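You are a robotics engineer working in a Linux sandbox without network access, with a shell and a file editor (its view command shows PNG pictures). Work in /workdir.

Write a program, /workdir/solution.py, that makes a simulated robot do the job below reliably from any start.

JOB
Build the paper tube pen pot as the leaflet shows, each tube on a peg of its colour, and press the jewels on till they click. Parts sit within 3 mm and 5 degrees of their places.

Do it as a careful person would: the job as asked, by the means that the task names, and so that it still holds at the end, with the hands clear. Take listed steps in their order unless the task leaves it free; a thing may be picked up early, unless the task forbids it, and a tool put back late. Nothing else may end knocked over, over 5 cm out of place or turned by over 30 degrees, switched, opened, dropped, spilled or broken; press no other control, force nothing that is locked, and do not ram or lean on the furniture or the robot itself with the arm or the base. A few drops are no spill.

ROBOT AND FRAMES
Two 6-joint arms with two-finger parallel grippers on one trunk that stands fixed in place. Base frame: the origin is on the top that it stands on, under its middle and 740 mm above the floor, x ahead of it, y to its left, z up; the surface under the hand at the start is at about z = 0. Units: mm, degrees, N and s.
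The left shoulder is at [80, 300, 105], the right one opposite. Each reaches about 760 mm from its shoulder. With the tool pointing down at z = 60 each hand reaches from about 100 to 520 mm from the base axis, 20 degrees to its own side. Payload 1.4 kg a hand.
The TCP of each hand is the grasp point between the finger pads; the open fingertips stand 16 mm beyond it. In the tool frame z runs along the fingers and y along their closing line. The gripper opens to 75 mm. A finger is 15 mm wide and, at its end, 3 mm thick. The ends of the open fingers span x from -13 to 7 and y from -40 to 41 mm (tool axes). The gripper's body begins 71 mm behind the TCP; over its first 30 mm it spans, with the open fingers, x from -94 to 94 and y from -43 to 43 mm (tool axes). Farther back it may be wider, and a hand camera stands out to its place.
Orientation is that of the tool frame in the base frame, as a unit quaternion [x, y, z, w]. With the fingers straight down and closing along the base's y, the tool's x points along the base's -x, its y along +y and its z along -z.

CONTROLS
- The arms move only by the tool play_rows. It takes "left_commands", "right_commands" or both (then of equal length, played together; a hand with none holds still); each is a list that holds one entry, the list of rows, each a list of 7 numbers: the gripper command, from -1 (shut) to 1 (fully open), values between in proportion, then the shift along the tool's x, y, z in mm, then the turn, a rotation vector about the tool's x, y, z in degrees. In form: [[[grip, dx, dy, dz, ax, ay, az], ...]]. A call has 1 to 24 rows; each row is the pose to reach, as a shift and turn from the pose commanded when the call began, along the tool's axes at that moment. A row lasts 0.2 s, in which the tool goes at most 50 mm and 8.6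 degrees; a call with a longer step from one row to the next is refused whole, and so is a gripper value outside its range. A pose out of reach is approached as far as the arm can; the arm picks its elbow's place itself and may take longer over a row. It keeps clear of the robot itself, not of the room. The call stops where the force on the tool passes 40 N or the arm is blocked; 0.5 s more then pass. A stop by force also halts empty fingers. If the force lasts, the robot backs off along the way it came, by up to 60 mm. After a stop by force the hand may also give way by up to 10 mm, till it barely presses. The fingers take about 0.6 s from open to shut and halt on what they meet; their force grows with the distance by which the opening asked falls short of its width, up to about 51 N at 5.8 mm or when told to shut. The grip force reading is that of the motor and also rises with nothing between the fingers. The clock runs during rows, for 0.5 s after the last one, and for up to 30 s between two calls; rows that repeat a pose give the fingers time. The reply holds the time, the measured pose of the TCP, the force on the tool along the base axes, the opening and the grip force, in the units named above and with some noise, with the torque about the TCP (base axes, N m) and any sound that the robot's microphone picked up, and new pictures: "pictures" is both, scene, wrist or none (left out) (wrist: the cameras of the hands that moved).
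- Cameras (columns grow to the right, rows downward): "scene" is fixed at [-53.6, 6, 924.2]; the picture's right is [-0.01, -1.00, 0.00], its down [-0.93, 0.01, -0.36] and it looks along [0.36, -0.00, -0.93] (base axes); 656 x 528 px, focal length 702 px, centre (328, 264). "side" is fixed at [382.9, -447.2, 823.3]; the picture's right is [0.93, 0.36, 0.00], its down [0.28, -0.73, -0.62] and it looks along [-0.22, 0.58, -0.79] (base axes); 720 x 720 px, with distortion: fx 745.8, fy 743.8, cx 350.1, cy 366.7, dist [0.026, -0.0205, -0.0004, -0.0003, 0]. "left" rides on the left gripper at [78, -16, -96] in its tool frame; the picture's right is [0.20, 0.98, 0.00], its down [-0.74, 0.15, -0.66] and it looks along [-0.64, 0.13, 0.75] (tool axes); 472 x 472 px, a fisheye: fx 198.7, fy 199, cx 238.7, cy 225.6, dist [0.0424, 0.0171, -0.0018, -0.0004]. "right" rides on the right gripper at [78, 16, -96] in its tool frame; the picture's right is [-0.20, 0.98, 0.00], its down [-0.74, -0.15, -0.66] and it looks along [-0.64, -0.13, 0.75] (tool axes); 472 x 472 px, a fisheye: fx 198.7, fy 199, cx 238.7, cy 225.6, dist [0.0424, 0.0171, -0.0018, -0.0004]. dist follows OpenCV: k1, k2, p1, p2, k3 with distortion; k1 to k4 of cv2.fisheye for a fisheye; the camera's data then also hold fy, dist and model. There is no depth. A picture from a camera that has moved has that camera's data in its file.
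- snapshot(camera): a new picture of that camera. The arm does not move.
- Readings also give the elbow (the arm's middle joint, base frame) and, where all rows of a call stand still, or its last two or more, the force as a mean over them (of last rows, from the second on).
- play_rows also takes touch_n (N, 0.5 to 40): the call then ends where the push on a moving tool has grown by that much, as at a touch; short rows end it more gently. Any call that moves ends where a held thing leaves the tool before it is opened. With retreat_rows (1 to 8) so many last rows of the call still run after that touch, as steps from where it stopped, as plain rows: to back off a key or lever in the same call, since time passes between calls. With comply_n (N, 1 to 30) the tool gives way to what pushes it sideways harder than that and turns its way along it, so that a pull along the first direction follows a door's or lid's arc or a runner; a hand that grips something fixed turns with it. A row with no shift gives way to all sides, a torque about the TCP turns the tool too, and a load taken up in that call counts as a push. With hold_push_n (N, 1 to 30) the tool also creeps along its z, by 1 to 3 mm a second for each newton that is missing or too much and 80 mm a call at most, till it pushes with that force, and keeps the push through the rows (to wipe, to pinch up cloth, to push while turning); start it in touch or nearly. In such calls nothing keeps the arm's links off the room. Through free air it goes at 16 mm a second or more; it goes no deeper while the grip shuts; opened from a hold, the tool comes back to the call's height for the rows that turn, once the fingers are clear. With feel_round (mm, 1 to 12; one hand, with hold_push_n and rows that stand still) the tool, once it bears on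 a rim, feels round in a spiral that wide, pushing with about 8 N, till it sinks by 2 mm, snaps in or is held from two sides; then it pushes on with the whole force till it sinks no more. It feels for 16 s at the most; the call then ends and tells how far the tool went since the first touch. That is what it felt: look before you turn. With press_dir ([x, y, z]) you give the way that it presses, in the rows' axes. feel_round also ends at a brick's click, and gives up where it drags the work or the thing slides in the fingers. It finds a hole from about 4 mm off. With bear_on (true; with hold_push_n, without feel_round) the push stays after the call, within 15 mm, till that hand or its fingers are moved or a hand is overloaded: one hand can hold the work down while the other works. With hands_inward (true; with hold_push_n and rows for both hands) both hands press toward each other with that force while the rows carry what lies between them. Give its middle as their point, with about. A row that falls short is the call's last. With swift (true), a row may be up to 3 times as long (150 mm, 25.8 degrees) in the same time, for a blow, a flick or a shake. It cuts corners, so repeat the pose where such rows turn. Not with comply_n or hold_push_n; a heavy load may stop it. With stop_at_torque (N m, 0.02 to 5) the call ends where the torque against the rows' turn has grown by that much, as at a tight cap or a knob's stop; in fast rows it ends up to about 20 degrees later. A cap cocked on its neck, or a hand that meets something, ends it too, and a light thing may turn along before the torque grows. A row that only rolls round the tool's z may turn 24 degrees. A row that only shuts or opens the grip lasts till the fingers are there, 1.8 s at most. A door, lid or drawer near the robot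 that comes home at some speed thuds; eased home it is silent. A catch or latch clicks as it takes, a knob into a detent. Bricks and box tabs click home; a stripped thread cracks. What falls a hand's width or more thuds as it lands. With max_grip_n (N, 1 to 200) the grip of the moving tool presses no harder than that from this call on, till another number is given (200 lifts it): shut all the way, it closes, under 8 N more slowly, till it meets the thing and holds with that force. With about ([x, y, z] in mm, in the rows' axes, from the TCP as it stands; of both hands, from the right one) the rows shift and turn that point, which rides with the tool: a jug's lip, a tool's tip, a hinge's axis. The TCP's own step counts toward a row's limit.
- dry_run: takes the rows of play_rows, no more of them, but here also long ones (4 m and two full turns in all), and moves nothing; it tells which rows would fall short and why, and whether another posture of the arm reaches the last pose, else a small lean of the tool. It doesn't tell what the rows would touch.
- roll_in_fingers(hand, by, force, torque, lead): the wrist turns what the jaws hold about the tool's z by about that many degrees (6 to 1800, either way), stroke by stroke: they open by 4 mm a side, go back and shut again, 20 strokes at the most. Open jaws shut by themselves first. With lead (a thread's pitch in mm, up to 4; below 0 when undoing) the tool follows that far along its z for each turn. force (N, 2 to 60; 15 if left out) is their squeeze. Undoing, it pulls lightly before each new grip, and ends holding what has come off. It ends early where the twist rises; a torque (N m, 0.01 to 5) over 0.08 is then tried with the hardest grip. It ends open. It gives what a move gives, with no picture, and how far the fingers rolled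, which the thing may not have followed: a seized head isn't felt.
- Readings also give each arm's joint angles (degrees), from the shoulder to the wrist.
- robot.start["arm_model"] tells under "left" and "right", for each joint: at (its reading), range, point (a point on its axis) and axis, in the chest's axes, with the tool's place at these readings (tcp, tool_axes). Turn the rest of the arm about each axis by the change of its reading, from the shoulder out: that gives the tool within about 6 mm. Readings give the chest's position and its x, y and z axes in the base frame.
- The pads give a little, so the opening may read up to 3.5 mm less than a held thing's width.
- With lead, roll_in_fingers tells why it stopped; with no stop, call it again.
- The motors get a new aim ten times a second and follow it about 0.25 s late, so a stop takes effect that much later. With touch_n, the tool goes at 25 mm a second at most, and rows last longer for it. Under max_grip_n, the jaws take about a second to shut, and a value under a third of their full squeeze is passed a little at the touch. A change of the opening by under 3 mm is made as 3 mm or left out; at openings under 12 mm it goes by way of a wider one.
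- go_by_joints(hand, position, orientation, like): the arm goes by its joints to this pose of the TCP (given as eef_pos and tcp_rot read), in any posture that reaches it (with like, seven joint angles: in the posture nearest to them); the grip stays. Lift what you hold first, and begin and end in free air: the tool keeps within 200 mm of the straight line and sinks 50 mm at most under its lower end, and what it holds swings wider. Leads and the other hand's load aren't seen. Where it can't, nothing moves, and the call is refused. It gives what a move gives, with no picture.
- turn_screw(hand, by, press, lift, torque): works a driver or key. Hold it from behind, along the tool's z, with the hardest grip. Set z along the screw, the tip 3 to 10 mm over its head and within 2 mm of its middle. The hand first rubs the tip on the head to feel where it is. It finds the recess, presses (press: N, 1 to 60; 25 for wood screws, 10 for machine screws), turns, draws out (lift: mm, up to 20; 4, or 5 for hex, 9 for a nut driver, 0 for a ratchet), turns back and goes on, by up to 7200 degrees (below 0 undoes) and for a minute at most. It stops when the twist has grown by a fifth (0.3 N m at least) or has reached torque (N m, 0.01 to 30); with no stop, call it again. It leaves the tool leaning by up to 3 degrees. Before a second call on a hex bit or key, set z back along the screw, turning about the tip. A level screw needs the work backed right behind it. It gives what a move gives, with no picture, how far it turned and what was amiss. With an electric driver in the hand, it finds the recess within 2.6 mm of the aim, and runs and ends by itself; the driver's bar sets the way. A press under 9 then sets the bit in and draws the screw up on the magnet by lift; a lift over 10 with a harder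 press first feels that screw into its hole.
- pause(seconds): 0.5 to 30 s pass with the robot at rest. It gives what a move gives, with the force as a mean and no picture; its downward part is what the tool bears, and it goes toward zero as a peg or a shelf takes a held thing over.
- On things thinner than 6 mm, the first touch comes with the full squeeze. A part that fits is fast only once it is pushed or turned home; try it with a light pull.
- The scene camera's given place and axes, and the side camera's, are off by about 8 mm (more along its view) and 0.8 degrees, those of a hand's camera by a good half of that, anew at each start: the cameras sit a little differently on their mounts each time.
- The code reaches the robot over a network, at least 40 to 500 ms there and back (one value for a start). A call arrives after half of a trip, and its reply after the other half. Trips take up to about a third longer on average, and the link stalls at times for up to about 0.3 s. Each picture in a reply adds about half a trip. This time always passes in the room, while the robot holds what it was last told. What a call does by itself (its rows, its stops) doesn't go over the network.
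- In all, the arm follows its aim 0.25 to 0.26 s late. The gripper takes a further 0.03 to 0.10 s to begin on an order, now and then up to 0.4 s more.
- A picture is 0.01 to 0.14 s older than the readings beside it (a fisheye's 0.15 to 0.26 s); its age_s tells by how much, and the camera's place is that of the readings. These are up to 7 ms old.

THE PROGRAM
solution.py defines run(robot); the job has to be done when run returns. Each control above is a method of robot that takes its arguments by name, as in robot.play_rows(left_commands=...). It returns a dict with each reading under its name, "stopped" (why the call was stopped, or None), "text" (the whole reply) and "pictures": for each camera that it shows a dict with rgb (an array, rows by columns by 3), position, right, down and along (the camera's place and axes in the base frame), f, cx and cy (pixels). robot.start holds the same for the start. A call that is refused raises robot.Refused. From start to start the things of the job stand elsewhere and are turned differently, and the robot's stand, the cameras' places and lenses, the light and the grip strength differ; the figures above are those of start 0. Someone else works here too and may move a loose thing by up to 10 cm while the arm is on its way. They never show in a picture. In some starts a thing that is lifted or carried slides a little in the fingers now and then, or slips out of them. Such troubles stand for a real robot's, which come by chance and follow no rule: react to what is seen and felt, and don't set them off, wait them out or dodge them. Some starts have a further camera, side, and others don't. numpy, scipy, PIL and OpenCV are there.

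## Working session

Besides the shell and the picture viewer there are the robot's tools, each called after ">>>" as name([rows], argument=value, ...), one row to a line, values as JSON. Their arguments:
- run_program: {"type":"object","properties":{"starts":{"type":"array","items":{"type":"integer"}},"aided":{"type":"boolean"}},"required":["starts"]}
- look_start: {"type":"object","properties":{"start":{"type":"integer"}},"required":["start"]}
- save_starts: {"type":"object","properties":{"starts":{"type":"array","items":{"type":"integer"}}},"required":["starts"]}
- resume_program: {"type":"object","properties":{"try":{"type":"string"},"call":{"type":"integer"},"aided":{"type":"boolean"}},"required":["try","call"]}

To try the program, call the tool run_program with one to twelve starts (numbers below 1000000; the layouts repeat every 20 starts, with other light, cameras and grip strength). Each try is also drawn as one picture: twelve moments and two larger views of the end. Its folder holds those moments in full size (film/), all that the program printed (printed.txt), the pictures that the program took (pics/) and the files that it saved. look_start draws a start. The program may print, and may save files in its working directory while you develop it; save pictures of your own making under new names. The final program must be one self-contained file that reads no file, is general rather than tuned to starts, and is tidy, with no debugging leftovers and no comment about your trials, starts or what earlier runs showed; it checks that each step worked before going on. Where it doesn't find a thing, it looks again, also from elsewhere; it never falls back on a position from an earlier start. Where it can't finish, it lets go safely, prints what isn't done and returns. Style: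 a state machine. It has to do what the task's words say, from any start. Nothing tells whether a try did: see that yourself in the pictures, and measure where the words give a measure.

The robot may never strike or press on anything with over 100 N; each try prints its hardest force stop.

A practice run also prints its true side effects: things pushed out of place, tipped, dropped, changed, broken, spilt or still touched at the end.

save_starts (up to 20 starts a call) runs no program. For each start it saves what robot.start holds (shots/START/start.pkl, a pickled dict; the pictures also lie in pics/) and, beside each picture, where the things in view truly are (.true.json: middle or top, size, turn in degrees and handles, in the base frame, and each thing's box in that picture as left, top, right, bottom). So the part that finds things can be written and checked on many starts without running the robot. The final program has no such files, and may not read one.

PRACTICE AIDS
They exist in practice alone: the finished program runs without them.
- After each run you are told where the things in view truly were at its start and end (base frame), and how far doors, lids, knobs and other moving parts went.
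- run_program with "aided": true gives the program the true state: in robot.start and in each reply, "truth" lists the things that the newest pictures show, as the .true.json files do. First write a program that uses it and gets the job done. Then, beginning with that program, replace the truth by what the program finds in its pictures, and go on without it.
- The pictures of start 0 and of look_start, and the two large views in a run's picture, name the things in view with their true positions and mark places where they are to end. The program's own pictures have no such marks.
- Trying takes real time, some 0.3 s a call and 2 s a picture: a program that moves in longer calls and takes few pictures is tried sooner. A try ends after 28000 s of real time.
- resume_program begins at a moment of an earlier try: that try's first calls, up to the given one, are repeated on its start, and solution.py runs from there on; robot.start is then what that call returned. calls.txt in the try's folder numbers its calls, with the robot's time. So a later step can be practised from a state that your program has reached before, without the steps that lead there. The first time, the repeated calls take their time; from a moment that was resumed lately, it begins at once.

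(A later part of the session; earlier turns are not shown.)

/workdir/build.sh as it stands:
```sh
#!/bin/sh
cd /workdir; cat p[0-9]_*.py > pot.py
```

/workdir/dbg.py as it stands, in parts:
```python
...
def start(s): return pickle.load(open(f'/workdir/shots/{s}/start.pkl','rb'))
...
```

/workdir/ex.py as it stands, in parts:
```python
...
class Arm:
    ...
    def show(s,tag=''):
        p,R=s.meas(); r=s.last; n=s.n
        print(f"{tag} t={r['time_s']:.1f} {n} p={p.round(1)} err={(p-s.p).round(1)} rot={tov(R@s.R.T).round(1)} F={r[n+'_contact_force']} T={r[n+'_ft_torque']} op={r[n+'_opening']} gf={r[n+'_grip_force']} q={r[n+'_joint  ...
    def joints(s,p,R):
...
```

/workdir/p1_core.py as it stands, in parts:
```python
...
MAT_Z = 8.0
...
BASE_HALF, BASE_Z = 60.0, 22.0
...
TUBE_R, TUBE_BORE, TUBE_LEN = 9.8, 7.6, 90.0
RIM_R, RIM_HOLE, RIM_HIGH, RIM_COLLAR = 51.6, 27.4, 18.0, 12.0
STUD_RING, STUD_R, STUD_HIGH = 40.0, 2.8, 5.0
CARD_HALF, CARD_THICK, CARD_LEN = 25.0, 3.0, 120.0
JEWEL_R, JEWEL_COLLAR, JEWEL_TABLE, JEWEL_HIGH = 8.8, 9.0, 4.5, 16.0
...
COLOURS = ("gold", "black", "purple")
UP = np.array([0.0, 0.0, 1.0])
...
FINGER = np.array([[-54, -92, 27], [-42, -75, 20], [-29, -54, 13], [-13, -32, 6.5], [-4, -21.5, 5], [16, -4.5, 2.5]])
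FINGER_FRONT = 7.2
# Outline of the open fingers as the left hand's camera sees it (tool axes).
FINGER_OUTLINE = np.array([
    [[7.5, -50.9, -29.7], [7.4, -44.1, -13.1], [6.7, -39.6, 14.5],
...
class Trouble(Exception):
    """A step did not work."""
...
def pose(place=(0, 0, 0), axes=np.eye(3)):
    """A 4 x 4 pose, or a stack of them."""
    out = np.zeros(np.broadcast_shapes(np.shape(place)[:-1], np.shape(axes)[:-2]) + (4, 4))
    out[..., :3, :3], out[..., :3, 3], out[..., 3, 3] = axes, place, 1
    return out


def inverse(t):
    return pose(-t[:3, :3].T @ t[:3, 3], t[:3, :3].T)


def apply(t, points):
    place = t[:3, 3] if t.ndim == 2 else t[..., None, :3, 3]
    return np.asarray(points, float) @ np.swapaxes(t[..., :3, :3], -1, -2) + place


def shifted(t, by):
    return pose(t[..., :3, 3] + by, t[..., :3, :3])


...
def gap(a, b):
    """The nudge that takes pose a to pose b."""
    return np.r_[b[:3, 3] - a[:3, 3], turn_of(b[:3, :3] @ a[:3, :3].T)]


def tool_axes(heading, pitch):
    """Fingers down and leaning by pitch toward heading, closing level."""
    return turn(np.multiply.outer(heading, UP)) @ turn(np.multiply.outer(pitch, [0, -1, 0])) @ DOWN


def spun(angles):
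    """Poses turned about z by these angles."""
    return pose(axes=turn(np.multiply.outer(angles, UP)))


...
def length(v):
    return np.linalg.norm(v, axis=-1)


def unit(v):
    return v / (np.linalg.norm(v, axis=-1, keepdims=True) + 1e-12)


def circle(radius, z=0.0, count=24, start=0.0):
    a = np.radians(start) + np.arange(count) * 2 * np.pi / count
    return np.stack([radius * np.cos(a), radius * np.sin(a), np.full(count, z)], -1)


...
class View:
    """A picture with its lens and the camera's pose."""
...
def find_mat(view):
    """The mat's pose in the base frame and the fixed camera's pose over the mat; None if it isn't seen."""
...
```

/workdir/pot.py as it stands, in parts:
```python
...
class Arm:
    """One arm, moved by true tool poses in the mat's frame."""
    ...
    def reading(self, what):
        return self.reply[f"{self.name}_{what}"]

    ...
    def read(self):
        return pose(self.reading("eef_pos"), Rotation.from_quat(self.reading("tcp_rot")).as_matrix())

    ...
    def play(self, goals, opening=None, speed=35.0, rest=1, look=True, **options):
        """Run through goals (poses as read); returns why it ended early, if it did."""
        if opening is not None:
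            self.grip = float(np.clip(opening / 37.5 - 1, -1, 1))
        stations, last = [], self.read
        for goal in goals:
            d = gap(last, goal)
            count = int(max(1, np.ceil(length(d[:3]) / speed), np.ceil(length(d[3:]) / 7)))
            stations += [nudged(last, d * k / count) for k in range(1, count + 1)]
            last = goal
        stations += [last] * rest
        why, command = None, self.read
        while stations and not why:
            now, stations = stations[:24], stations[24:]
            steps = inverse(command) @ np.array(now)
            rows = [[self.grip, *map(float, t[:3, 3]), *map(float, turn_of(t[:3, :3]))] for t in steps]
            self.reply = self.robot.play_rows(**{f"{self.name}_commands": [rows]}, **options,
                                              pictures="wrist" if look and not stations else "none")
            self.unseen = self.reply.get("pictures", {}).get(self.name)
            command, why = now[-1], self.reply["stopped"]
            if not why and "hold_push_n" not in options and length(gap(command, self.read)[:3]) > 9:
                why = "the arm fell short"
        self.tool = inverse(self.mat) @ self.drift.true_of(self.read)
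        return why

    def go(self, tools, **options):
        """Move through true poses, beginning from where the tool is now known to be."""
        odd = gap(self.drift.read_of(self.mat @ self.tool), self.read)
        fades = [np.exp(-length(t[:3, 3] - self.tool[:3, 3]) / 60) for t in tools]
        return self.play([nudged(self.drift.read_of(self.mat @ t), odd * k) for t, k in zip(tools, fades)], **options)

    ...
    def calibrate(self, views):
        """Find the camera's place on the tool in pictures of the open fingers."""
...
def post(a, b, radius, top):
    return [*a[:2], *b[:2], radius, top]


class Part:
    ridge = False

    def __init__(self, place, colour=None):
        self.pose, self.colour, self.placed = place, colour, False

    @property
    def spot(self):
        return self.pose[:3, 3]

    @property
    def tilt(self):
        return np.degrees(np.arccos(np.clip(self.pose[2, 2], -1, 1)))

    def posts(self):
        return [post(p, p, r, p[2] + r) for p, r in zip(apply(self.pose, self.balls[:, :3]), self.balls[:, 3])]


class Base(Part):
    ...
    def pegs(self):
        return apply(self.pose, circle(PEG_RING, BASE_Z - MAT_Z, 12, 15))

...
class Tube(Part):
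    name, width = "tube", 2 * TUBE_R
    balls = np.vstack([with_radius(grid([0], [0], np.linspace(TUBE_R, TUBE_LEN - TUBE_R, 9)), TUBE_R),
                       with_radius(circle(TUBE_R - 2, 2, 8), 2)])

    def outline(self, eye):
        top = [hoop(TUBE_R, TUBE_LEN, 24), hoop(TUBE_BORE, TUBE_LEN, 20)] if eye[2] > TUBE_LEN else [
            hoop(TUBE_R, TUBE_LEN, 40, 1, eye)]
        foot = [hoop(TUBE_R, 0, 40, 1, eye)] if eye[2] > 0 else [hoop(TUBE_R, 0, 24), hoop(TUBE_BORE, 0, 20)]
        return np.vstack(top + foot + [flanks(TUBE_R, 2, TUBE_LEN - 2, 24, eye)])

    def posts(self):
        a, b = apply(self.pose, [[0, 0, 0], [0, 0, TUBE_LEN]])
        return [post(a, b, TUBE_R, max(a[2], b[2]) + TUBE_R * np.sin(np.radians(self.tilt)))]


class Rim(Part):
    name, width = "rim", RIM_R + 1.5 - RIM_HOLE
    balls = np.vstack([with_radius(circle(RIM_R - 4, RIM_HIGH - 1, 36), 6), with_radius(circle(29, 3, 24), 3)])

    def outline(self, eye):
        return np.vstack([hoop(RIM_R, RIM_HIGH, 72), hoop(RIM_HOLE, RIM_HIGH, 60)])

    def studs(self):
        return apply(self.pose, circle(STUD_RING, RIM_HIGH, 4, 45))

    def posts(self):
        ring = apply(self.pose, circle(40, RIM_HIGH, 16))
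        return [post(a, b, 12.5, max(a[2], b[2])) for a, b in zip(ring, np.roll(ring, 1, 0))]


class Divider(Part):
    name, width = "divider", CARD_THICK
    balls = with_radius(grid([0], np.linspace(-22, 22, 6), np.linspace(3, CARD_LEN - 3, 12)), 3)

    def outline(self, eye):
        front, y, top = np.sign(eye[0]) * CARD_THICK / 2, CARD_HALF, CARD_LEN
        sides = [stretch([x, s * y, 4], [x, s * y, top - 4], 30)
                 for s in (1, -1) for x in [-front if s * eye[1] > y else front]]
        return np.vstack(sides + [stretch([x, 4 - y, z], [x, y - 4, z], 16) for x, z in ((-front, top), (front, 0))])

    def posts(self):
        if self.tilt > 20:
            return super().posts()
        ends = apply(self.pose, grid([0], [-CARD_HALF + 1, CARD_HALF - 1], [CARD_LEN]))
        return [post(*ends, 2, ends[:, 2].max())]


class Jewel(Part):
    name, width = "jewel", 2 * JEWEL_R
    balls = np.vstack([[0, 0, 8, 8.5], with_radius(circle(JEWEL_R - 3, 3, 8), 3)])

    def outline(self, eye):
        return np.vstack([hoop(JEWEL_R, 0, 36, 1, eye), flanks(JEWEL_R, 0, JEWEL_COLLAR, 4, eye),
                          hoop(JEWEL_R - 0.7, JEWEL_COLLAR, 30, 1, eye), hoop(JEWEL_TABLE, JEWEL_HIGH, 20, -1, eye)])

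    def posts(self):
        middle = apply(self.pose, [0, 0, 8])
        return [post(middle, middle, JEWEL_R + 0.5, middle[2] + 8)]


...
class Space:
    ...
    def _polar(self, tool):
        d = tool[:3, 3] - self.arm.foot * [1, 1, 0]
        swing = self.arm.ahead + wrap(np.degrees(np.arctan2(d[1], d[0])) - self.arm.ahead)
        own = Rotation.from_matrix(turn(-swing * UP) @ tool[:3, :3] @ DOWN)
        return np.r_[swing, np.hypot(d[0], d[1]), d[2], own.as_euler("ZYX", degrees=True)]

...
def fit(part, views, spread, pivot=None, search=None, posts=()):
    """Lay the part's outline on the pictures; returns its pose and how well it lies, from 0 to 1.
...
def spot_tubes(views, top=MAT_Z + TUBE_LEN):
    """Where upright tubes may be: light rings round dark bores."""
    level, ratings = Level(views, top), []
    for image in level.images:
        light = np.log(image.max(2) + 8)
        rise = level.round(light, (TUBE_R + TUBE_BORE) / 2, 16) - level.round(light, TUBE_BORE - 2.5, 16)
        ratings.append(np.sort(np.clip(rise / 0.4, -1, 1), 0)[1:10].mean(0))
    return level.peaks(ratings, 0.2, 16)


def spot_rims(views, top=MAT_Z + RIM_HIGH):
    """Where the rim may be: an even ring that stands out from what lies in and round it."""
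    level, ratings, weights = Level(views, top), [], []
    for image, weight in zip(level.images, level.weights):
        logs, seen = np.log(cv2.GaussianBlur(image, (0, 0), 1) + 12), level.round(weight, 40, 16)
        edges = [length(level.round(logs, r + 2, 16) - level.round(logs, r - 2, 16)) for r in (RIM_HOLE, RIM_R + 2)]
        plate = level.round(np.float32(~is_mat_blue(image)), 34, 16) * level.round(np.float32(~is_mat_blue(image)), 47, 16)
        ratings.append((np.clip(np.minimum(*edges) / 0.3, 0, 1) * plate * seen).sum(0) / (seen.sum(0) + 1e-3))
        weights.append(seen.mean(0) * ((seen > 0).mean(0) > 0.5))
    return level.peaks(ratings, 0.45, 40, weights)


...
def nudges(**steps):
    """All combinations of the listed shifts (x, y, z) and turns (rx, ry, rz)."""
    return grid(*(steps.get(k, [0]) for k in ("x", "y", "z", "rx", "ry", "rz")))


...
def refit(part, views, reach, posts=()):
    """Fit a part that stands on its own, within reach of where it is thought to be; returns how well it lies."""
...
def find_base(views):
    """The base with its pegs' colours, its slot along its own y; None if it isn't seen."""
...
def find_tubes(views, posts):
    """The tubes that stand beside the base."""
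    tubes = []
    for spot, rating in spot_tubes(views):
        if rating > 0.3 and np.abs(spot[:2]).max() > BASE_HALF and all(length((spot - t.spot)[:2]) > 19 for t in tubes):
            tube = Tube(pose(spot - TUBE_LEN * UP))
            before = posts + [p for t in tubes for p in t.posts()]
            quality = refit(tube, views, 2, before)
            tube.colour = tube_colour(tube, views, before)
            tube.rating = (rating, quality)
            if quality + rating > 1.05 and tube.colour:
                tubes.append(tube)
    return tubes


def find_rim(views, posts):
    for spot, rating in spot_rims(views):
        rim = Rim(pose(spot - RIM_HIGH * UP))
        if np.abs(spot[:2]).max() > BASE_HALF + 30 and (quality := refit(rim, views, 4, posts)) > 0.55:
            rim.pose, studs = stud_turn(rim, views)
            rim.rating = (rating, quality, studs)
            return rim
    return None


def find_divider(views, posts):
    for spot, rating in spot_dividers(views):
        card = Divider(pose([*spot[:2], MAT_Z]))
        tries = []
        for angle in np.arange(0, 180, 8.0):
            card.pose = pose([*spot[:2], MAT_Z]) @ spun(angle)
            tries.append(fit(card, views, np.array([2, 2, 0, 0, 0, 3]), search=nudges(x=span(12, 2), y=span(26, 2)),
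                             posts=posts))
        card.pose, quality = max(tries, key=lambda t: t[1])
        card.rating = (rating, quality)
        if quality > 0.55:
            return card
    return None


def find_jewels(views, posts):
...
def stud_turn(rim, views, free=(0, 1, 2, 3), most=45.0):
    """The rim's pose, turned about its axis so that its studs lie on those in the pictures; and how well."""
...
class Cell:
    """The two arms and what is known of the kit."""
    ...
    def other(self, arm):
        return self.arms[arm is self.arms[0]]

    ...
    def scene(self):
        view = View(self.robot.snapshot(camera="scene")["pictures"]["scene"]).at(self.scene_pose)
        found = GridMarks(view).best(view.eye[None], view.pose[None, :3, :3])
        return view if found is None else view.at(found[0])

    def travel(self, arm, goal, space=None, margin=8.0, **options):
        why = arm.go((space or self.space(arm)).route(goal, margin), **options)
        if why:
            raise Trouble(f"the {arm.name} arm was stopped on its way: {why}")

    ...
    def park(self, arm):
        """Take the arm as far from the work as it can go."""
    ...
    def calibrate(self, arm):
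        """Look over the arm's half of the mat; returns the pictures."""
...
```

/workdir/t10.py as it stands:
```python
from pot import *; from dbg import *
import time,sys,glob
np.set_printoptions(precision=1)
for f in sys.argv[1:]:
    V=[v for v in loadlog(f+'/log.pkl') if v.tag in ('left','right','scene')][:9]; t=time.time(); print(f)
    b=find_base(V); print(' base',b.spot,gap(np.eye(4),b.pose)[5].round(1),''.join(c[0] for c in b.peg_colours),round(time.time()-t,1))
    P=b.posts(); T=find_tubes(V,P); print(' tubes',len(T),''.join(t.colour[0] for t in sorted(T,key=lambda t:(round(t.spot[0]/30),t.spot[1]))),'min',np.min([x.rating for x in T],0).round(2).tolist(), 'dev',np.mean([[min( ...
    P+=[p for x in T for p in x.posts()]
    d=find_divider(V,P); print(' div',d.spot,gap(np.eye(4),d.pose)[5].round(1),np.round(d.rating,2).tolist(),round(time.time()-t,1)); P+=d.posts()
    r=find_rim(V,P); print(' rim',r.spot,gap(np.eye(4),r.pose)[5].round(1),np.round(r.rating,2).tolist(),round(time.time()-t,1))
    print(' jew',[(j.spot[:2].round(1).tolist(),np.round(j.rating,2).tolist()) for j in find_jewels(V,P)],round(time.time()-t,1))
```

View /workdir/v/a.png

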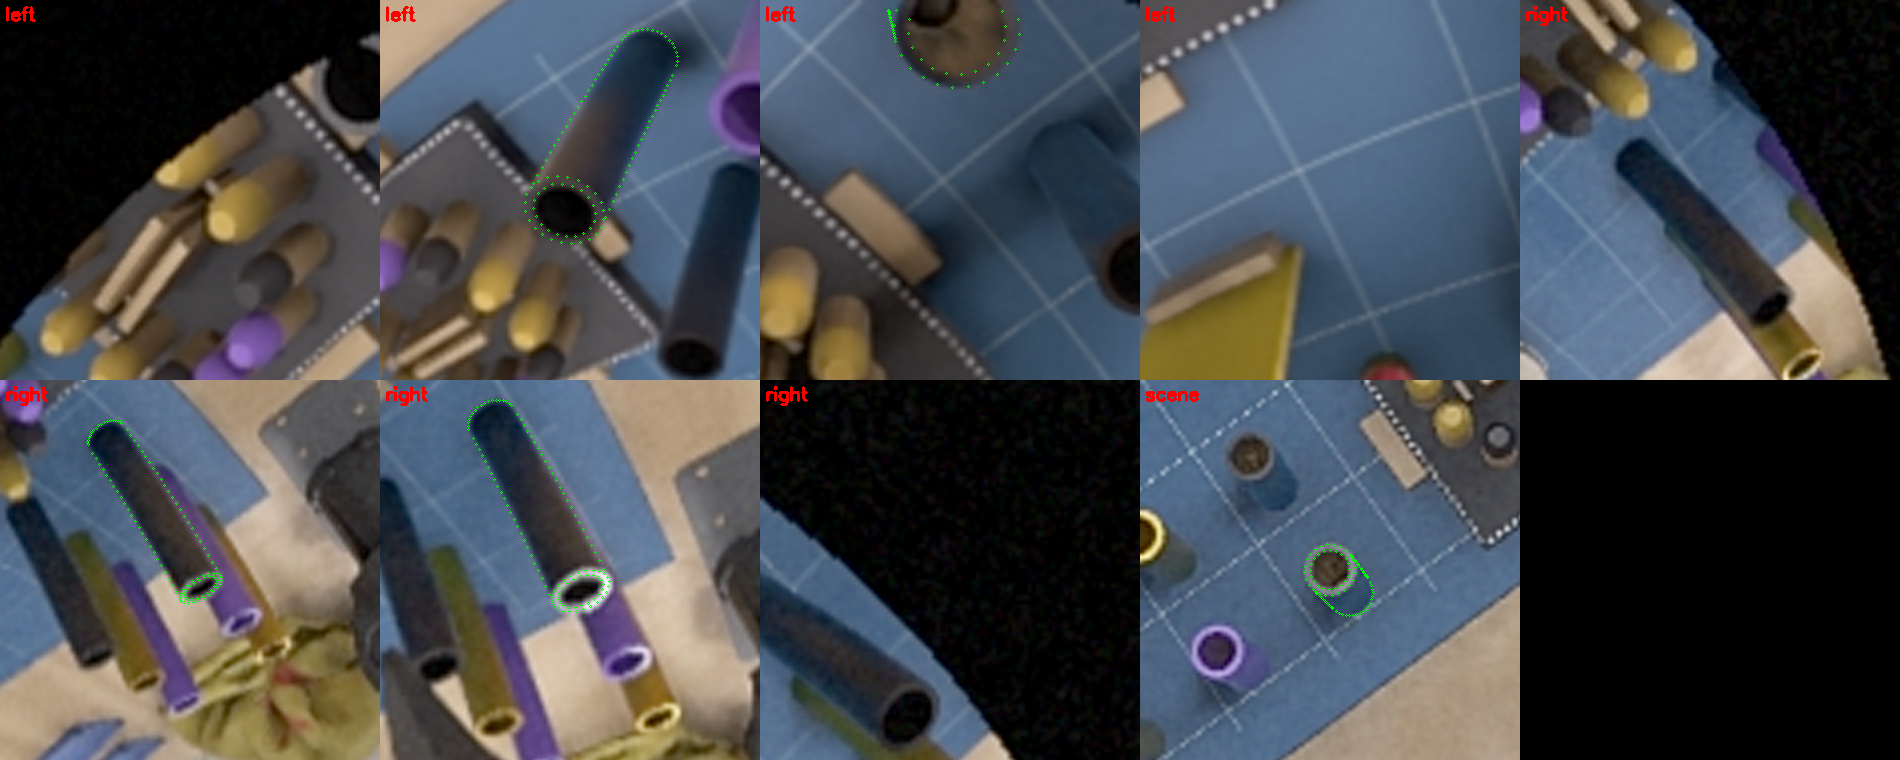

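```bash
cd /workdir && python3 - <<'E'
s=open('p1_core.py').read()
s=s.replace("RIM_R, RIM_HOLE, RIM_HIGH, RIM_COLLAR = 51.6, 27.4, 18.0, 12.0","RIM_R, RIM_HOLE, RIM_HIGH, RIM_COLLAR = 50.7, 27.0, 18.0, 12.0")
s=s.replace("FINGER_FRONT = 7.2\n","FINGER_FRONT = 7.2\nFINGERTIP = np.array([1.0, 0.0, 16.0])\n")
open('p1_core.py','w').write(s)
s=open('p5_see.py').read()
s=s.replace("ratings.append(np.sort(np.clip(rise / 0.4, -1, 1), 0)[1:10].mean(0))","ratings.append(np.maximum(np.sort(np.clip(rise / 0.4, -1, 1), 0)[1:10].mean(0), 0))")
s=s.replace("if rating > 0.3 and np.abs(spot","if np.abs(spot").replace("if quality + rating > 1.05 and tube.colour:","if quality > 0.66 and tube.colour:")
s=s.replace("RIM_HOLE, RIM_R + 2)]","RIM_HOLE, RIM_R + 2.5)]")
s=s.replace("for angle in np.arange(0, 180, 8.0):","for angle in np.arange(0, 180, 15.0):")
open('p5_see.py','w').write(s)
s=open('p3_parts.py').read()
s=s.replace('''class Part:
    ridge = False
''','''def grips(pitches, spot, depth, heading=0.0):
    """Tool poses at these pitches, the pads centred on spot and their lowest corner depth below it."""
    pitches = np.asarray(pitches, float)
    tip = np.stack([0.5 * depth * (np.tan(np.radians(pitches)) - np.tan(np.radians(41 - pitches))), 0 * pitches,
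                    5.5 * np.sin(np.radians(pitches)) - depth], -1)
    axes = tool_axes(0 * pitches, pitches)
    return pose(spot) @ spun(heading) @ pose(tip - axes @ FINGERTIP, axes)


class Part:
    """A piece of the kit, and how it is handled.

    grips: tool poses that hold it; turns: angles about its axis that change nothing; width: between the pads;
    opening, squeeze: of the fingers; lift, drop: heights of the straight way up from its stand and down to its place.
    """

    ridge = False
''')
s=s.replace('''    name, width = "tube", 2 * TUBE_R
''','''    name, width, opening, squeeze, high = "tube", 2 * TUBE_R, 36.0, 12.0, TUBE_LEN
    grips = grips([14, 22, 30, 38, 46, 6], [0, 0, TUBE_LEN - 8], 8.5)
    turns, lift, drop = np.arange(0, 360, 15.0), (0, 20, 55, 102), (20, 45, 100)
''')
s=s.replace('''    name, width = "rim", RIM_R + 1.5 - RIM_HOLE
''','''    name, width, opening, squeeze, high = "rim", 27.0, 44.0, 30.0, RIM_HIGH + STUD_HIGH
    grips = np.vstack([spun(a) @ grips([14, 22, 30, 38, 6], [39.5, 0, RIM_HIGH], 12.5, h)
                       for a in np.arange(0, 90, 15.0) for h in (90.0, -90.0)])
    turns, lift, drop = np.arange(0, 360, 90.0), (0, 14, 40, 80, 128), (0, 15, 36)
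''')
s=s.replace("circle(RIM_R - 4, RIM_HIGH - 1, 36)","circle(RIM_R - 3, RIM_HIGH - 1, 36)")
s=s.replace('''    name, width = "divider", CARD_THICK
''','''    name, width, opening, squeeze, high = "divider", CARD_THICK, 22.0, 40.0, CARD_LEN
    grips = grips([22, 30, 38, 46, 54, 14], [0, 0, CARD_LEN - 9], 9.0, 90.0)
    turns, lift, drop = np.array([0, 180.0]), (0, 25, 55), (0, 30, 70, 110)
''')
s=s.replace('''    name, width = "jewel", 2 * JEWEL_R
''','''    name, width, opening, squeeze, high = "jewel", 2 * JEWEL_R, 32.0, 45.0, JEWEL_HIGH
    grips = grips([14, 22, 30, 38, 6], [0, 0, 7], 5.0)
    turns, lift, drop = np.arange(0, 360, 15.0), (0, 14, 40, 80, 130), (0, 14, 36)
''')
open('p3_parts.py','w').write(s)
E
cat > p7_states.py <<'E'


class Plan:
    """Which arm takes a part how, and where the part goes."""

    def __init__(self, cost, arm, part, grip, goal, seat):
        self.cost, self.arm, self.part, self.grip, self.goal, self.seat = cost, arm, part, grip, goal, seat
        self.held = None


def line_cost(space, tools, heights, margin=2.5):
    """The cost of going straight up from each tool pose."""
    flat = tools.reshape(-1, 4, 4)
    total = np.zeros(len(flat))
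    for height in sorted(heights, reverse=True):
        live = np.isfinite(total)
        if live.any():
            cost = space.cost(shifted(flat[live], height * UP), 8.0 if height == max(heights) else margin)
            total[live] = np.maximum(total[live], cost)
    return total.reshape(tools.shape[:-2])


class Job(Cell):
    """The state machine: each state is a method that returns the next one."""

    def __init__(self, robot, mat, scene_pose):
        super().__init__(robot, mat, scene_pose)
        self.plan, self.filled = None, {}

    def work(self):
        state = self.survey
        while state:
            state = state()

    def some(self, kind):
        return [part for part in self.parts if isinstance(part, kind)]

    # -- states

    def survey(self):
        views = []
        for arm in self.arms:
            views += self.calibrate(arm)
            self.park(arm)
        views.append(self.scene())
        self.base = find_base(views)
        self.parts += find_tubes(views, self.posts())
        card = find_divider(views, self.posts())
        self.parts.append(card)
        self.fixtures.append(post(*apply(card.pose, [[0, -20, 0], [0, 20, 0]]), 9, MAT_Z + 26))
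        self.fixtures += [post(t.spot, t.spot, 7, MAT_Z + 30) for t in self.some(Tube)]
        self.parts.append(find_rim(views, self.posts()))
        self.parts += find_jewels(views, self.posts())
        return self.choose

    def open_seats(self):
        """The leaflet's first step that isn't done: its kind of part, the colour and the free seats."""
        steps = [(Tube, c, [i for i in range(12) if self.base.peg_colours[i] == c]) for c in COLOURS]
        for kind, colour, seats in steps + [(Rim, None, [0]), (Divider, None, [0]), (Jewel, None, range(4))]:
            free = [i for i in seats if (kind, i) not in self.filled]
            if free:
                return kind, colour, free
        return None

    def seat_pose(self, kind, seat):
        if kind is Tube:
            return pose(self.base.pegs()[seat])
        if kind is Jewel:
            return pose(self.filled[Rim, 0].studs()[seat])
        return shifted(self.base.pose, (BASE_Z - MAT_Z + (kind is Rim) * (TUBE_LEN - RIM_COLLAR)) * UP)

    def weigh(self, arm, parts, seats):
        """The best way for this arm to bring one of the parts to one of the seats."""
        kind = type(parts[0])
        ways = spun(kind.turns)[:, None] @ kind.grips
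        bias = np.abs(np.degrees(np.arccos(-kind.grips[:, 2, 2])) - 20) / 25
        takes = np.array([line_cost(self.space(arm, kind.opening, [part]), part.pose @ ways, kind.lift) for part in parts])
        space = self.space(arm, kind.width + 13, parts + [self.filled.get((Rim, 0))] * (kind is Jewel))
        puts = np.array([line_cost(space, self.seat_pose(kind, seat) @ ways, kind.drop) for seat in seats])
        total = takes.min((0, 1)) + puts.min((0, 1)) + bias
        g = total.argmin()
        (p, a), (s, b) = (np.unravel_index(k[..., g].argmin(), k.shape[:2]) for k in (takes, puts))
        return Plan(total[g], arm, parts[p], ways[a, g], kind.turns[b] - kind.turns[a], seats[s])

    def choose(self):
        step = self.open_seats()
        if step is None:
            return self.finish
        kind, colour, seats = step
        parts = [part for part in self.some(kind) if part.colour == colour and not part.placed]
        last = self.plan and self.plan.arm
        plans = [self.weigh(arm, parts, seats) for arm in self.arms]
        if last and not np.isfinite(min(p.cost for p in plans)):
            self.park(last)
            plans = [self.weigh(arm, parts, seats) for arm in self.arms]
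        self.plan = min(plans, key=lambda p: p.cost + 1.0 * (p.arm is not last))
        if not np.isfinite(self.plan.cost):
            raise Trouble(f"no arm can bring a {kind.name} to its place")
        self.park(self.other(self.plan.arm))
        return self.approach

    def settle(self, arm, goal, within=0.8, **options):
        """Move to goal(view), looking anew after each move, till the tool is there."""
        view = None
        for _ in range(5):
            target = goal(view)
            miss = gap(arm.tool, target)
            if view is not None and length(miss[:3]) < within and length(miss[3:]) < 0.8:
                return view
            why = arm.go([target], **options)
            if why:
                raise Trouble(f"the {arm.name} hand met something: {why}")
            view = arm.see()
        return view

    def approach(self):
        plan = self.plan
        arm, part = plan.arm, plan.part
        top = min(part.lift[-1], 62) if isinstance(part, Tube) else part.lift[-1]
        self.travel(arm, shifted(part.pose @ plan.grip, top * UP), self.space(arm, max(arm.opening, part.opening)),
                    opening=part.opening)
        views = [arm.see()]
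        self.resight(part, views)
        near = 30.0

        def above(view):
            if view:
                self.resight(part, views + [view])
            return shifted(part.pose @ plan.grip, near * UP)

        self.settle(arm, above, 2.0, speed=25)
        return self.grasp

    def resight(self, part, views):
        quality = refit(part, views, 4, self.posts([part]))
        if isinstance(part, Rim):
            part.pose, _ = stud_turn(part, views, most=8)
        if quality < 0.45:
            raise Trouble(f"the {part.name} isn't where it was")

    def grasp(self):
        plan = self.plan
        arm, part = plan.arm, plan.part
        self.settle(arm, lambda view: part.pose @ plan.grip, 1.0, speed=8, touch_n=10)
        arm.play([], opening=0, rest=3, max_grip_n=part.squeeze)
        view = arm.see()
        if abs(arm.opening + 1 - part.width) > 3.5:
            raise Trouble(f"the fingers missed the {part.name}")
        refit(part, [view], 3, self.posts([part]))
        plan.held = inverse(arm.tool) @ part.pose
        arm.go([shifted(arm.tool, h * UP) for h in part.lift[1:]], speed=20)
        self.watch(arm.see())
        return self.carry

    def watch(self, view):
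        """Find how the part sits in the fingers now."""
        plan = self.plan
        arm, part = plan.arm, plan.part
        if abs(arm.opening + 1 - part.width) > 3.5:
            raise Trouble(f"the {part.name} left the fingers")
        part.pose = arm.tool @ plan.held
        pivot = arm.tool @ pose([0, 0, 9])
        spread = np.array([1, 0.5, 1, 3, 3, 1] if isinstance(part, Rim) else [0.7, 0.5, 0.7, 0.6, 1, 0.5])
        part.pose, quality = fit(part, [view], spread, pivot, posts=self.posts([part]))
        plan.held = inverse(arm.tool) @ part.pose
        return quality

    def tool_for(self, height, aside=0.0):
        """The tool's pose that holds the part at this height over its seat."""
        plan = self.plan
        seat = self.seat_pose(type(plan.part), plan.seat)
        outward = unit((seat[:3, 3] - self.base.spot) * [1, 1, 0])
        turned = plan.goal + (plan.turn if isinstance(plan.part, (Tube, Jewel)) else 0)
        return shifted(seat @ spun(turned), height * UP + aside * outward) @ inverse(plan.held)

    def carry(self):
        plan = self.plan
        arm, part = plan.arm, plan.part
        plan.turn = 0.0
        load = np.c_[apply(plan.held, part.balls[:, :3]), part.balls[:, 3]]
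        self.travel(arm, self.tool_for(part.drop[-1], 7 * isinstance(part, Tube)), self.space(arm, None, [part], load))
        view = arm.see()
        self.watch(view)
        refit(self.base, [view], 1, self.posts([self.base]))
        return {Tube: self.slip_on, Rim: self.lay_on, Divider: self.slide_in, Jewel: self.press_on}[type(part)]

    def hover(self, height, aside=0.0, within=0.7, speed=15):
        def goal(view):
            if view:
                self.watch(view)
                if isinstance(self.plan.part, Jewel):
                    self.resight(self.filled[Rim, 0], [view])
            return self.tool_for(height, aside)

        self.settle(self.plan.arm, goal, within, speed=speed, touch_n=8)

    def sink(self, height, touch=6.0, speed=4.0):
        """Lower the part to this height over its seat; returns how far above it it has stopped."""
        plan = self.plan
        plan.arm.go([self.tool_for(height)], speed=speed, touch_n=touch)
        self.watch(plan.arm.see())
        return plan.part.spot[2] - self.seat_pose(type(plan.part), plan.seat)[2, 3] - height

    def slip_on(self):
        self.hover(100, 7, 2.0)
        self.hover(50, 7, 3.0)
        self.hover(41)
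        if self.sink(20) > 4:
            raise Trouble("the tube doesn't go on its peg")
        return self.release

    def lay_on(self):
        self.hover(17)
        if self.sink(-2) > 4.5:
            raise Trouble("the rim doesn't go in")
        return self.release

    def slide_in(self):
        self.hover(103)
        self.hover(36)
        if self.sink(-2) > 4.5:
            raise Trouble("the divider doesn't go in")
        return self.release

    def press_on(self):
        arm = self.plan.arm
        self.hover(9, within=0.6)
        self.sink(0, speed=2)
        arm.play([], rest=8, hold_push_n=26, press_dir=list(map(float, -arm.tool[2, :3])))
        self.watch(arm.see())
        return self.release

    def release(self):
        plan = self.plan
        arm, part = plan.arm, plan.part
        arm.play([], opening=part.width + 13, rest=3, look=False)
        arm.go([shifted(arm.tool, 20 * UP), shifted(arm.tool, 45 * UP)], speed=12)
        return self.check

    def check(self):
        plan = self.plan
        part, seat = plan.part, self.seat_pose(type(plan.part), plan.seat)
        view = plan.arm.see()
        part.pose = seat @ spun(plan.goal)
        part.pose, quality = fit(part, [view], np.array([0.7, 0.7, 3, 0.5, 0.5, 0.5]), search=nudges(z=np.arange(-2, 30.0)),
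                                 posts=self.posts([part]))
        if isinstance(part, Rim):
            part.pose, _ = stud_turn(part, [view], most=10)
        part.placed, self.filled[type(part), plan.seat] = True, part
        return self.choose

    def finish(self):
        for arm in self.arms:
            self.park(arm)
E
python3 - <<'E'
s=open('/workdir/p7_states.py').read()
s=s.replace('''        turned = plan.goal + (plan.turn if isinstance(plan.part, (Tube, Jewel)) else 0)
''','').replace("spun(turned)","spun(plan.goal)").replace("        plan.turn = 0.0\n","")
open('/workdir/p7_states.py','w').write(s)
E
./build.sh; cat > ex3.py <<'E'
from pot import *
import pot, pickle, time, traceback
np.set_printoptions(suppress=True,linewidth=220,precision=1)
LOG=[]; OUT=[]; J=[None]; T=[0]; N=[0]
def say(*a): OUT.append(f'{T[0]:.0f}s #{N[0]} '+' '.join(map(str,a)))
def keep(tag,v,*extra):
    w=copy.copy(v); w.rgb=v.rgb.astype(np.uint8); w.smooth=w.logs=None; LOG.append((tag,w,None,None)+extra)
def dump(): pickle.dump(LOG,open('log.pkl','wb')); open('out.txt','w').write('\n'.join(OUT)+'\n')
STATE=['']
def spy(robot):
    play=robot.play_rows
    def f(**k):
        r=play(**k); T[0]=r['time_s']; N[0]+=1
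        x=[l for l in r['text'].split('\n') if not l.startswith(('left_','right_','chest','time','left joints','right joints','head pan','stops so far'))]
        n='left' if 'left_commands' in k else 'right'
        if x or 'hold_push_n' in k: say('   TEXT',x,r[n+'_contact_force'])
        return r
    robot.play_rows=f
    see=Arm.see
    def s(self,*a,**k):
        v=see(self,*a,**k); j=J[0]; p=j.plan
        keep(STATE[0],v,copy.deepcopy((j.base,j.parts,j.fixtures)),p and p.part and j.parts.index(p.part) if p and p.part in j.parts else None,p and p.held)
        if not v.sure: say('   grid lost',len(LOG)-1)
        return v
    Arm.see=s
    sc=Cell.scene
    def s2(self):
        v=sc(self); keep('scene',v); return v
    Cell.scene=s2
    def wrapm(name,after):
        old=getattr(Job,name)
        def g(self,*a,**k):
            pre=self.plan and self.plan.held
            r=old(self,*a,**k); after(self,pre,r,a); return r
        setattr(Job,name,g)
    def aw(j,pre,r,a):
        p=j.plan; st=j.seat_pose(type(p.part),p.seat)
        say(f'    watch v{len(LOG)-1} d={gap(pre,p.held)} q={r:.2f} op={p.arm.opening} off={p.part.spot-st[:3,3]} tilt={p.part.tilt:.1f} F={p.arm.reading("contact_force")}')
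    wrapm('watch',aw)
    for name in [n for n in ('survey','choose','approach','grasp','carry','slip_on','lay_on','slide_in','press_on','release','check','finish','recover','search','inspect','give_up','right_up','push_home','put_down') if hasattr(Job,n)]:
        def mk(name):
            old=getattr(Job,name)
            def g(self):
                STATE[0]=name
                try: r=old(self)
                except Exception as e: say('TROUBLE in',name,repr(e),f'v{len(LOG)-1}'); raise
                p=self.plan
                if name=='survey': say('survey',[(x.name[0],x.colour and x.colour[0]) for x in self.parts if x.name!='tube'],len(self.some(Tube)))
                if name=='choose' and p and r!=self.finish:
                    t=p.part.pose@p.grip; c=self.space(p.arm)._polar(t)
                    say(f'CHOOSE {p.arm.name} {p.part.colour or ""} {p.part.name} at {p.part.spot[:2]} seat {p.seat} cost {p.cost:.1f} rel {c[3]:.0f} pitch {-c[4]:.0f} turn {p.goal}')
                if name=='check': say(f'  check v{len(LOG)-1}',gap(self.seat_pose(type(p.part),p.seat)@spun(p.goal),p.part.pose),r.__name__)
                return r
            g.__name__=name
            setattr(Job,name,g)
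        mk(name)
    init=Job.__init__
    def i2(self,*a,**k): J[0]=self; self.plan=None; init(self,*a,**k)
    Job.__init__=i2
def dev(robot,go):
    spy(robot)
    try: go(robot)
    except Exception: say(traceback.format_exc()); print(traceback.format_exc()[-300:])
    finally: dump()
E
cat > solution.py <<'E'
import sys
sys.path.insert(0,'/workdir')
from ex3 import *
def run(robot):
    dev(robot,lambda r:Job(r,*find_mat(View(r.start['pictures']['scene']))).work())
E
python3 t10.py runs/010_start2{1,4,7} runs/010_start36 | grep -E "tubes|rim" | cut -c1-150
```

```text
 tubes 12 bpgbpgpbgbgp min [0.8500000238418579, 0.8299999833106995] dev [0.2 0.2] 5.0
 rim [154.8 191.6   8. ] 2.2 [0.86, 0.89, 0.27] 10.1
 tubes 12 bpgbpgpbgbgp min [0.4699999988079071, 0.75] dev [0.3 0. ] 4.8
 rim [158.8 149.5   8. ] 9.2 [0.88, 0.93, 0.28] 9.6
 tubes 12 bpgbpgpbgbgp min [0.8399999737739563, 0.7900000214576721] dev [ 0.3 -0. ] 4.5
 rim [119.6 212.6   8. ] -9.5 [0.88, 0.89, 0.19] 9.1
 tubes 12 bpgbpgpgbbgp min [0.7300000190734863, 0.7699999809265137] dev [0.1 0.1] 4.2
 rim [127.7 170.5   8. ] 10.3 [0.92, 0.97, 0.24] 8.9
```

>>> run_program(starts=[0])

```text
start 0: the program ran to its end; ended at 495 s after 206 calls; force stops 0; side effects: pp rim is still touched; picture: runs/011_start0/film.png
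truly, at the start (base frame, mm): gold paper tube middle [254.0, 215.0, 53.0], turned -90.0 degrees; black paper tube middle [199.0, 162.0, 53.0], turned -90.0 degrees; purple paper tube middle [199.0, -121.0, 53.0], turned -90.0 degrees; purple paper tube middle [254.0, 268.0, 53.0], turned -90.0 degrees; black paper tube middle [254.0, -121.0, 53.0], turned -90.0 degrees; gold paper tube middle [199.0, 268.0, 53.0], turned -90.0 degrees; gold paper tube middle [199.0, -68.0, 53.0], turned -90.0 degrees; black paper tube middle [199.0, -174.0, 53.0], turned -90.0 degrees; purple paper tube middle [254.0, -174.0, 53.0], turned -90.0 degrees; purple paper tube middle [199.0, 215.0, 53.0], turned -90.0 degrees; black paper tube middle [254.0, 162.0, 53.0], turned -90.0 degrees; gold paper tube middle [254.0, -68.0, 53.0], turned -90.0 degrees; glitter rim middle [393.0, 200.0, 20.0], turned -102.0 degrees; pot divider middle [359.0, 47.0, 68.0], turned -90.0 degrees; red jewel middle [406.0, 107.0, 16.0], turned -178.0 degrees; red jewel middle [452.0, -35.0, 16.0], turned 99.0 degrees
truly, at the end (base frame, mm): gold paper tube middle [248.0, 86.0, 67.0], turned -104.0 degrees; black paper tube middle [266.0, 18.0, 67.0], turned -104.0 degrees; purple paper tube middle [198.0, 37.0, 67.0], turned -60.0 degrees; purple paper tube middle [276.0, 58.0, 67.0], turned -149.0 degrees; black paper tube middle [208.0, 19.0, 67.0], turned -74.0 degrees; gold paper tube middle [227.0, 8.0, 67.0], turned -142.0 degrees; gold paper tube middle [227.0, 86.0, 67.0], turned -15.0 degrees; black paper tube middle [208.0, 75.0, 67.0], turned -30.0 degrees; purple paper tube middle [198.0, 57.0, 67.0], turned 165.0 degrees; black paper tube middle [266.0, 76.0, 67.0], turned -75.0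 degrees; gold paper tube middle [247.0, 8.0, 67.0], turned -90.0 degrees; glitter rim middle [239.0, 46.0, 115.0], turned 177.0 degrees; pot divider middle [359.0, 47.0, 68.0], turned -90.0 degrees; red jewel middle [406.0, 107.0, 16.0], turned -178.0 degrees; red jewel middle [452.0, -35.0, 16.0], turned 99.0 degrees; red jewel middle [386.0, 20.0, 16.0], turned 135.0 degrees
~~~~~~~~~~~~~~~~~~~~~~~~~^^
  File "/workdir/pot.py", line 1284, in work
    state = state()
  File "/workdir/ex3.py", line 45, in g
    try: r=old(self)
           ~~~^^^^^^
  File "/workdir/pot.py", line 1464, in lay_on
    raise Trouble("the rim doesn't go in")
pot.Trouble: the rim doesn't go in
```

```bash
cd /workdir && ls && wc -l p[0-9]_*.py && cat build.sh && cat ex3.py && cat solution.py
```

```text
__pycache__
build.sh
dbg.py
ex.py
ex2.py
ex3.py
fake.py
fcams.pkl
lib0.py
mats.pkl
mont.py
p1_core.py
p2_arm.py
p3_parts.py
p4_space.py
p5_see.py
p6_job.py
p7_states.py
pics
pot.py
runs
shots
solution.py
start0
t1.py
t10.py
t11.py
t2.py
t3.py
t4.py
t5.py
t6.py
t7.py
t8.py
t9.py
v
vis0.py
  372 p1_core.py
  214 p2_arm.py
  152 p3_parts.py
  150 p4_space.py
  299 p5_see.py
   64 p6_job.py
  252 p7_states.py
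 1503 total
#!/bin/sh
cd /workdir; cat p[0-9]_*.py > pot.py
from pot import *
import pot, pickle, time, traceback
np.set_printoptions(suppress=True,linewidth=220,precision=1)
LOG=[]; OUT=[]; J=[None]; T=[0]; N=[0]
def say(*a): OUT.append(f'{T[0]:.0f}s #{N[0]} '+' '.join(map(str,a)))
def keep(tag,v,*extra):
    w=copy.copy(v); w.rgb=v.rgb.astype(np.uint8); w.smooth=w.logs=None; LOG.append((tag,w,None,None)+extra)
def dump(): pickle.dump(LOG,open('log.pkl','wb')); open('out.txt','w').write('\n'.join(OUT)+'\n')
STATE=['']
def spy(robot):
    play=robot.play_rows
    def f(**k):
        r=play(**k); T[0]=r['time_s']; N[0]+=1
        x=[l for l in r['text'].split('\n') if not l.startswith(('left_','right_','chest','time','left joints','right joints','head pan','stops so far'))]
        n='left' if 'left_commands' in k else 'right'
        if x or 'hold_push_n' in k: say('   TEXT',x,r[n+'_contact_force'])
        return r
    robot.play_rows=f
    see=Arm.see
    def s(self,*a,**k):
        v=see(self,*a,**k); j=J[0]; p=j.plan
        keep(STATE[0],v,copy.deepcopy((j.base,j.parts,j.fixtures)),p and p.part and j.parts.index(p.part) if p and p.part in j.parts else None,p and p.held)
        if not v.sure: say('   grid lost',len(LOG)-1)
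        return v
    Arm.see=s
    sc=Cell.scene
    def s2(self):
        v=sc(self); keep('scene',v); return v
    Cell.scene=s2
    def wrapm(name,after):
        old=getattr(Job,name)
        def g(self,*a,**k):
            pre=self.plan and self.plan.held
            r=old(self,*a,**k); after(self,pre,r,a); return r
        setattr(Job,name,g)
    def aw(j,pre,r,a):
        p=j.plan; st=j.seat_pose(type(p.part),p.seat)
        say(f'    watch v{len(LOG)-1} d={gap(pre,p.held)} q={r:.2f} op={p.arm.opening} off={p.part.spot-st[:3,3]} tilt={p.part.tilt:.1f} F={p.arm.reading("contact_force")}')
    wrapm('watch',aw)
    for name in [n for n in ('survey','choose','approach','grasp','carry','slip_on','lay_on','slide_in','press_on','release','check','finish','recover','search','inspect','give_up','right_up','push_home','put_down') if hasattr(Job,n)]:
        def mk(name):
            old=getattr(Job,name)
            def g(self):
                STATE[0]=name
                try: r=old(self)
                except Exception as e: say('TROUBLE in',name,repr(e),f'v{len(LOG)-1}'); raise
                p=self.plan
                if name=='survey': say('survey',[(x.name[0],x.colour and x.colour[0]) for x in self.parts if x.name!='tube'],len(self.some(Tube)))
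                if name=='choose' and p and r!=self.finish:
                    t=p.part.pose@p.grip; c=self.space(p.arm)._polar(t)
                    say(f'CHOOSE {p.arm.name} {p.part.colour or ""} {p.part.name} at {p.part.spot[:2]} seat {p.seat} cost {p.cost:.1f} rel {c[3]:.0f} pitch {-c[4]:.0f} turn {p.goal}')
                if name=='check': say(f'  check v{len(LOG)-1}',gap(self.seat_pose(type(p.part),p.seat)@spun(p.goal),p.part.pose),r.__name__)
                return r
            g.__name__=name
            setattr(Job,name,g)
        mk(name)
    init=Job.__init__
    def i2(self,*a,**k): J[0]=self; self.plan=None; init(self,*a,**k)
    Job.__init__=i2
def dev(robot,go):
    spy(robot)
    try: go(robot)
    except Exception: say(traceback.format_exc()); print(traceback.format_exc()[-300:])
    finally: dump()
import sys
sys.path.insert(0,'/workdir')
from ex3 import *
def run(robot):
    dev(robot,lambda r:Job(r,*find_mat(View(r.start['pictures']['scene']))).work())
```

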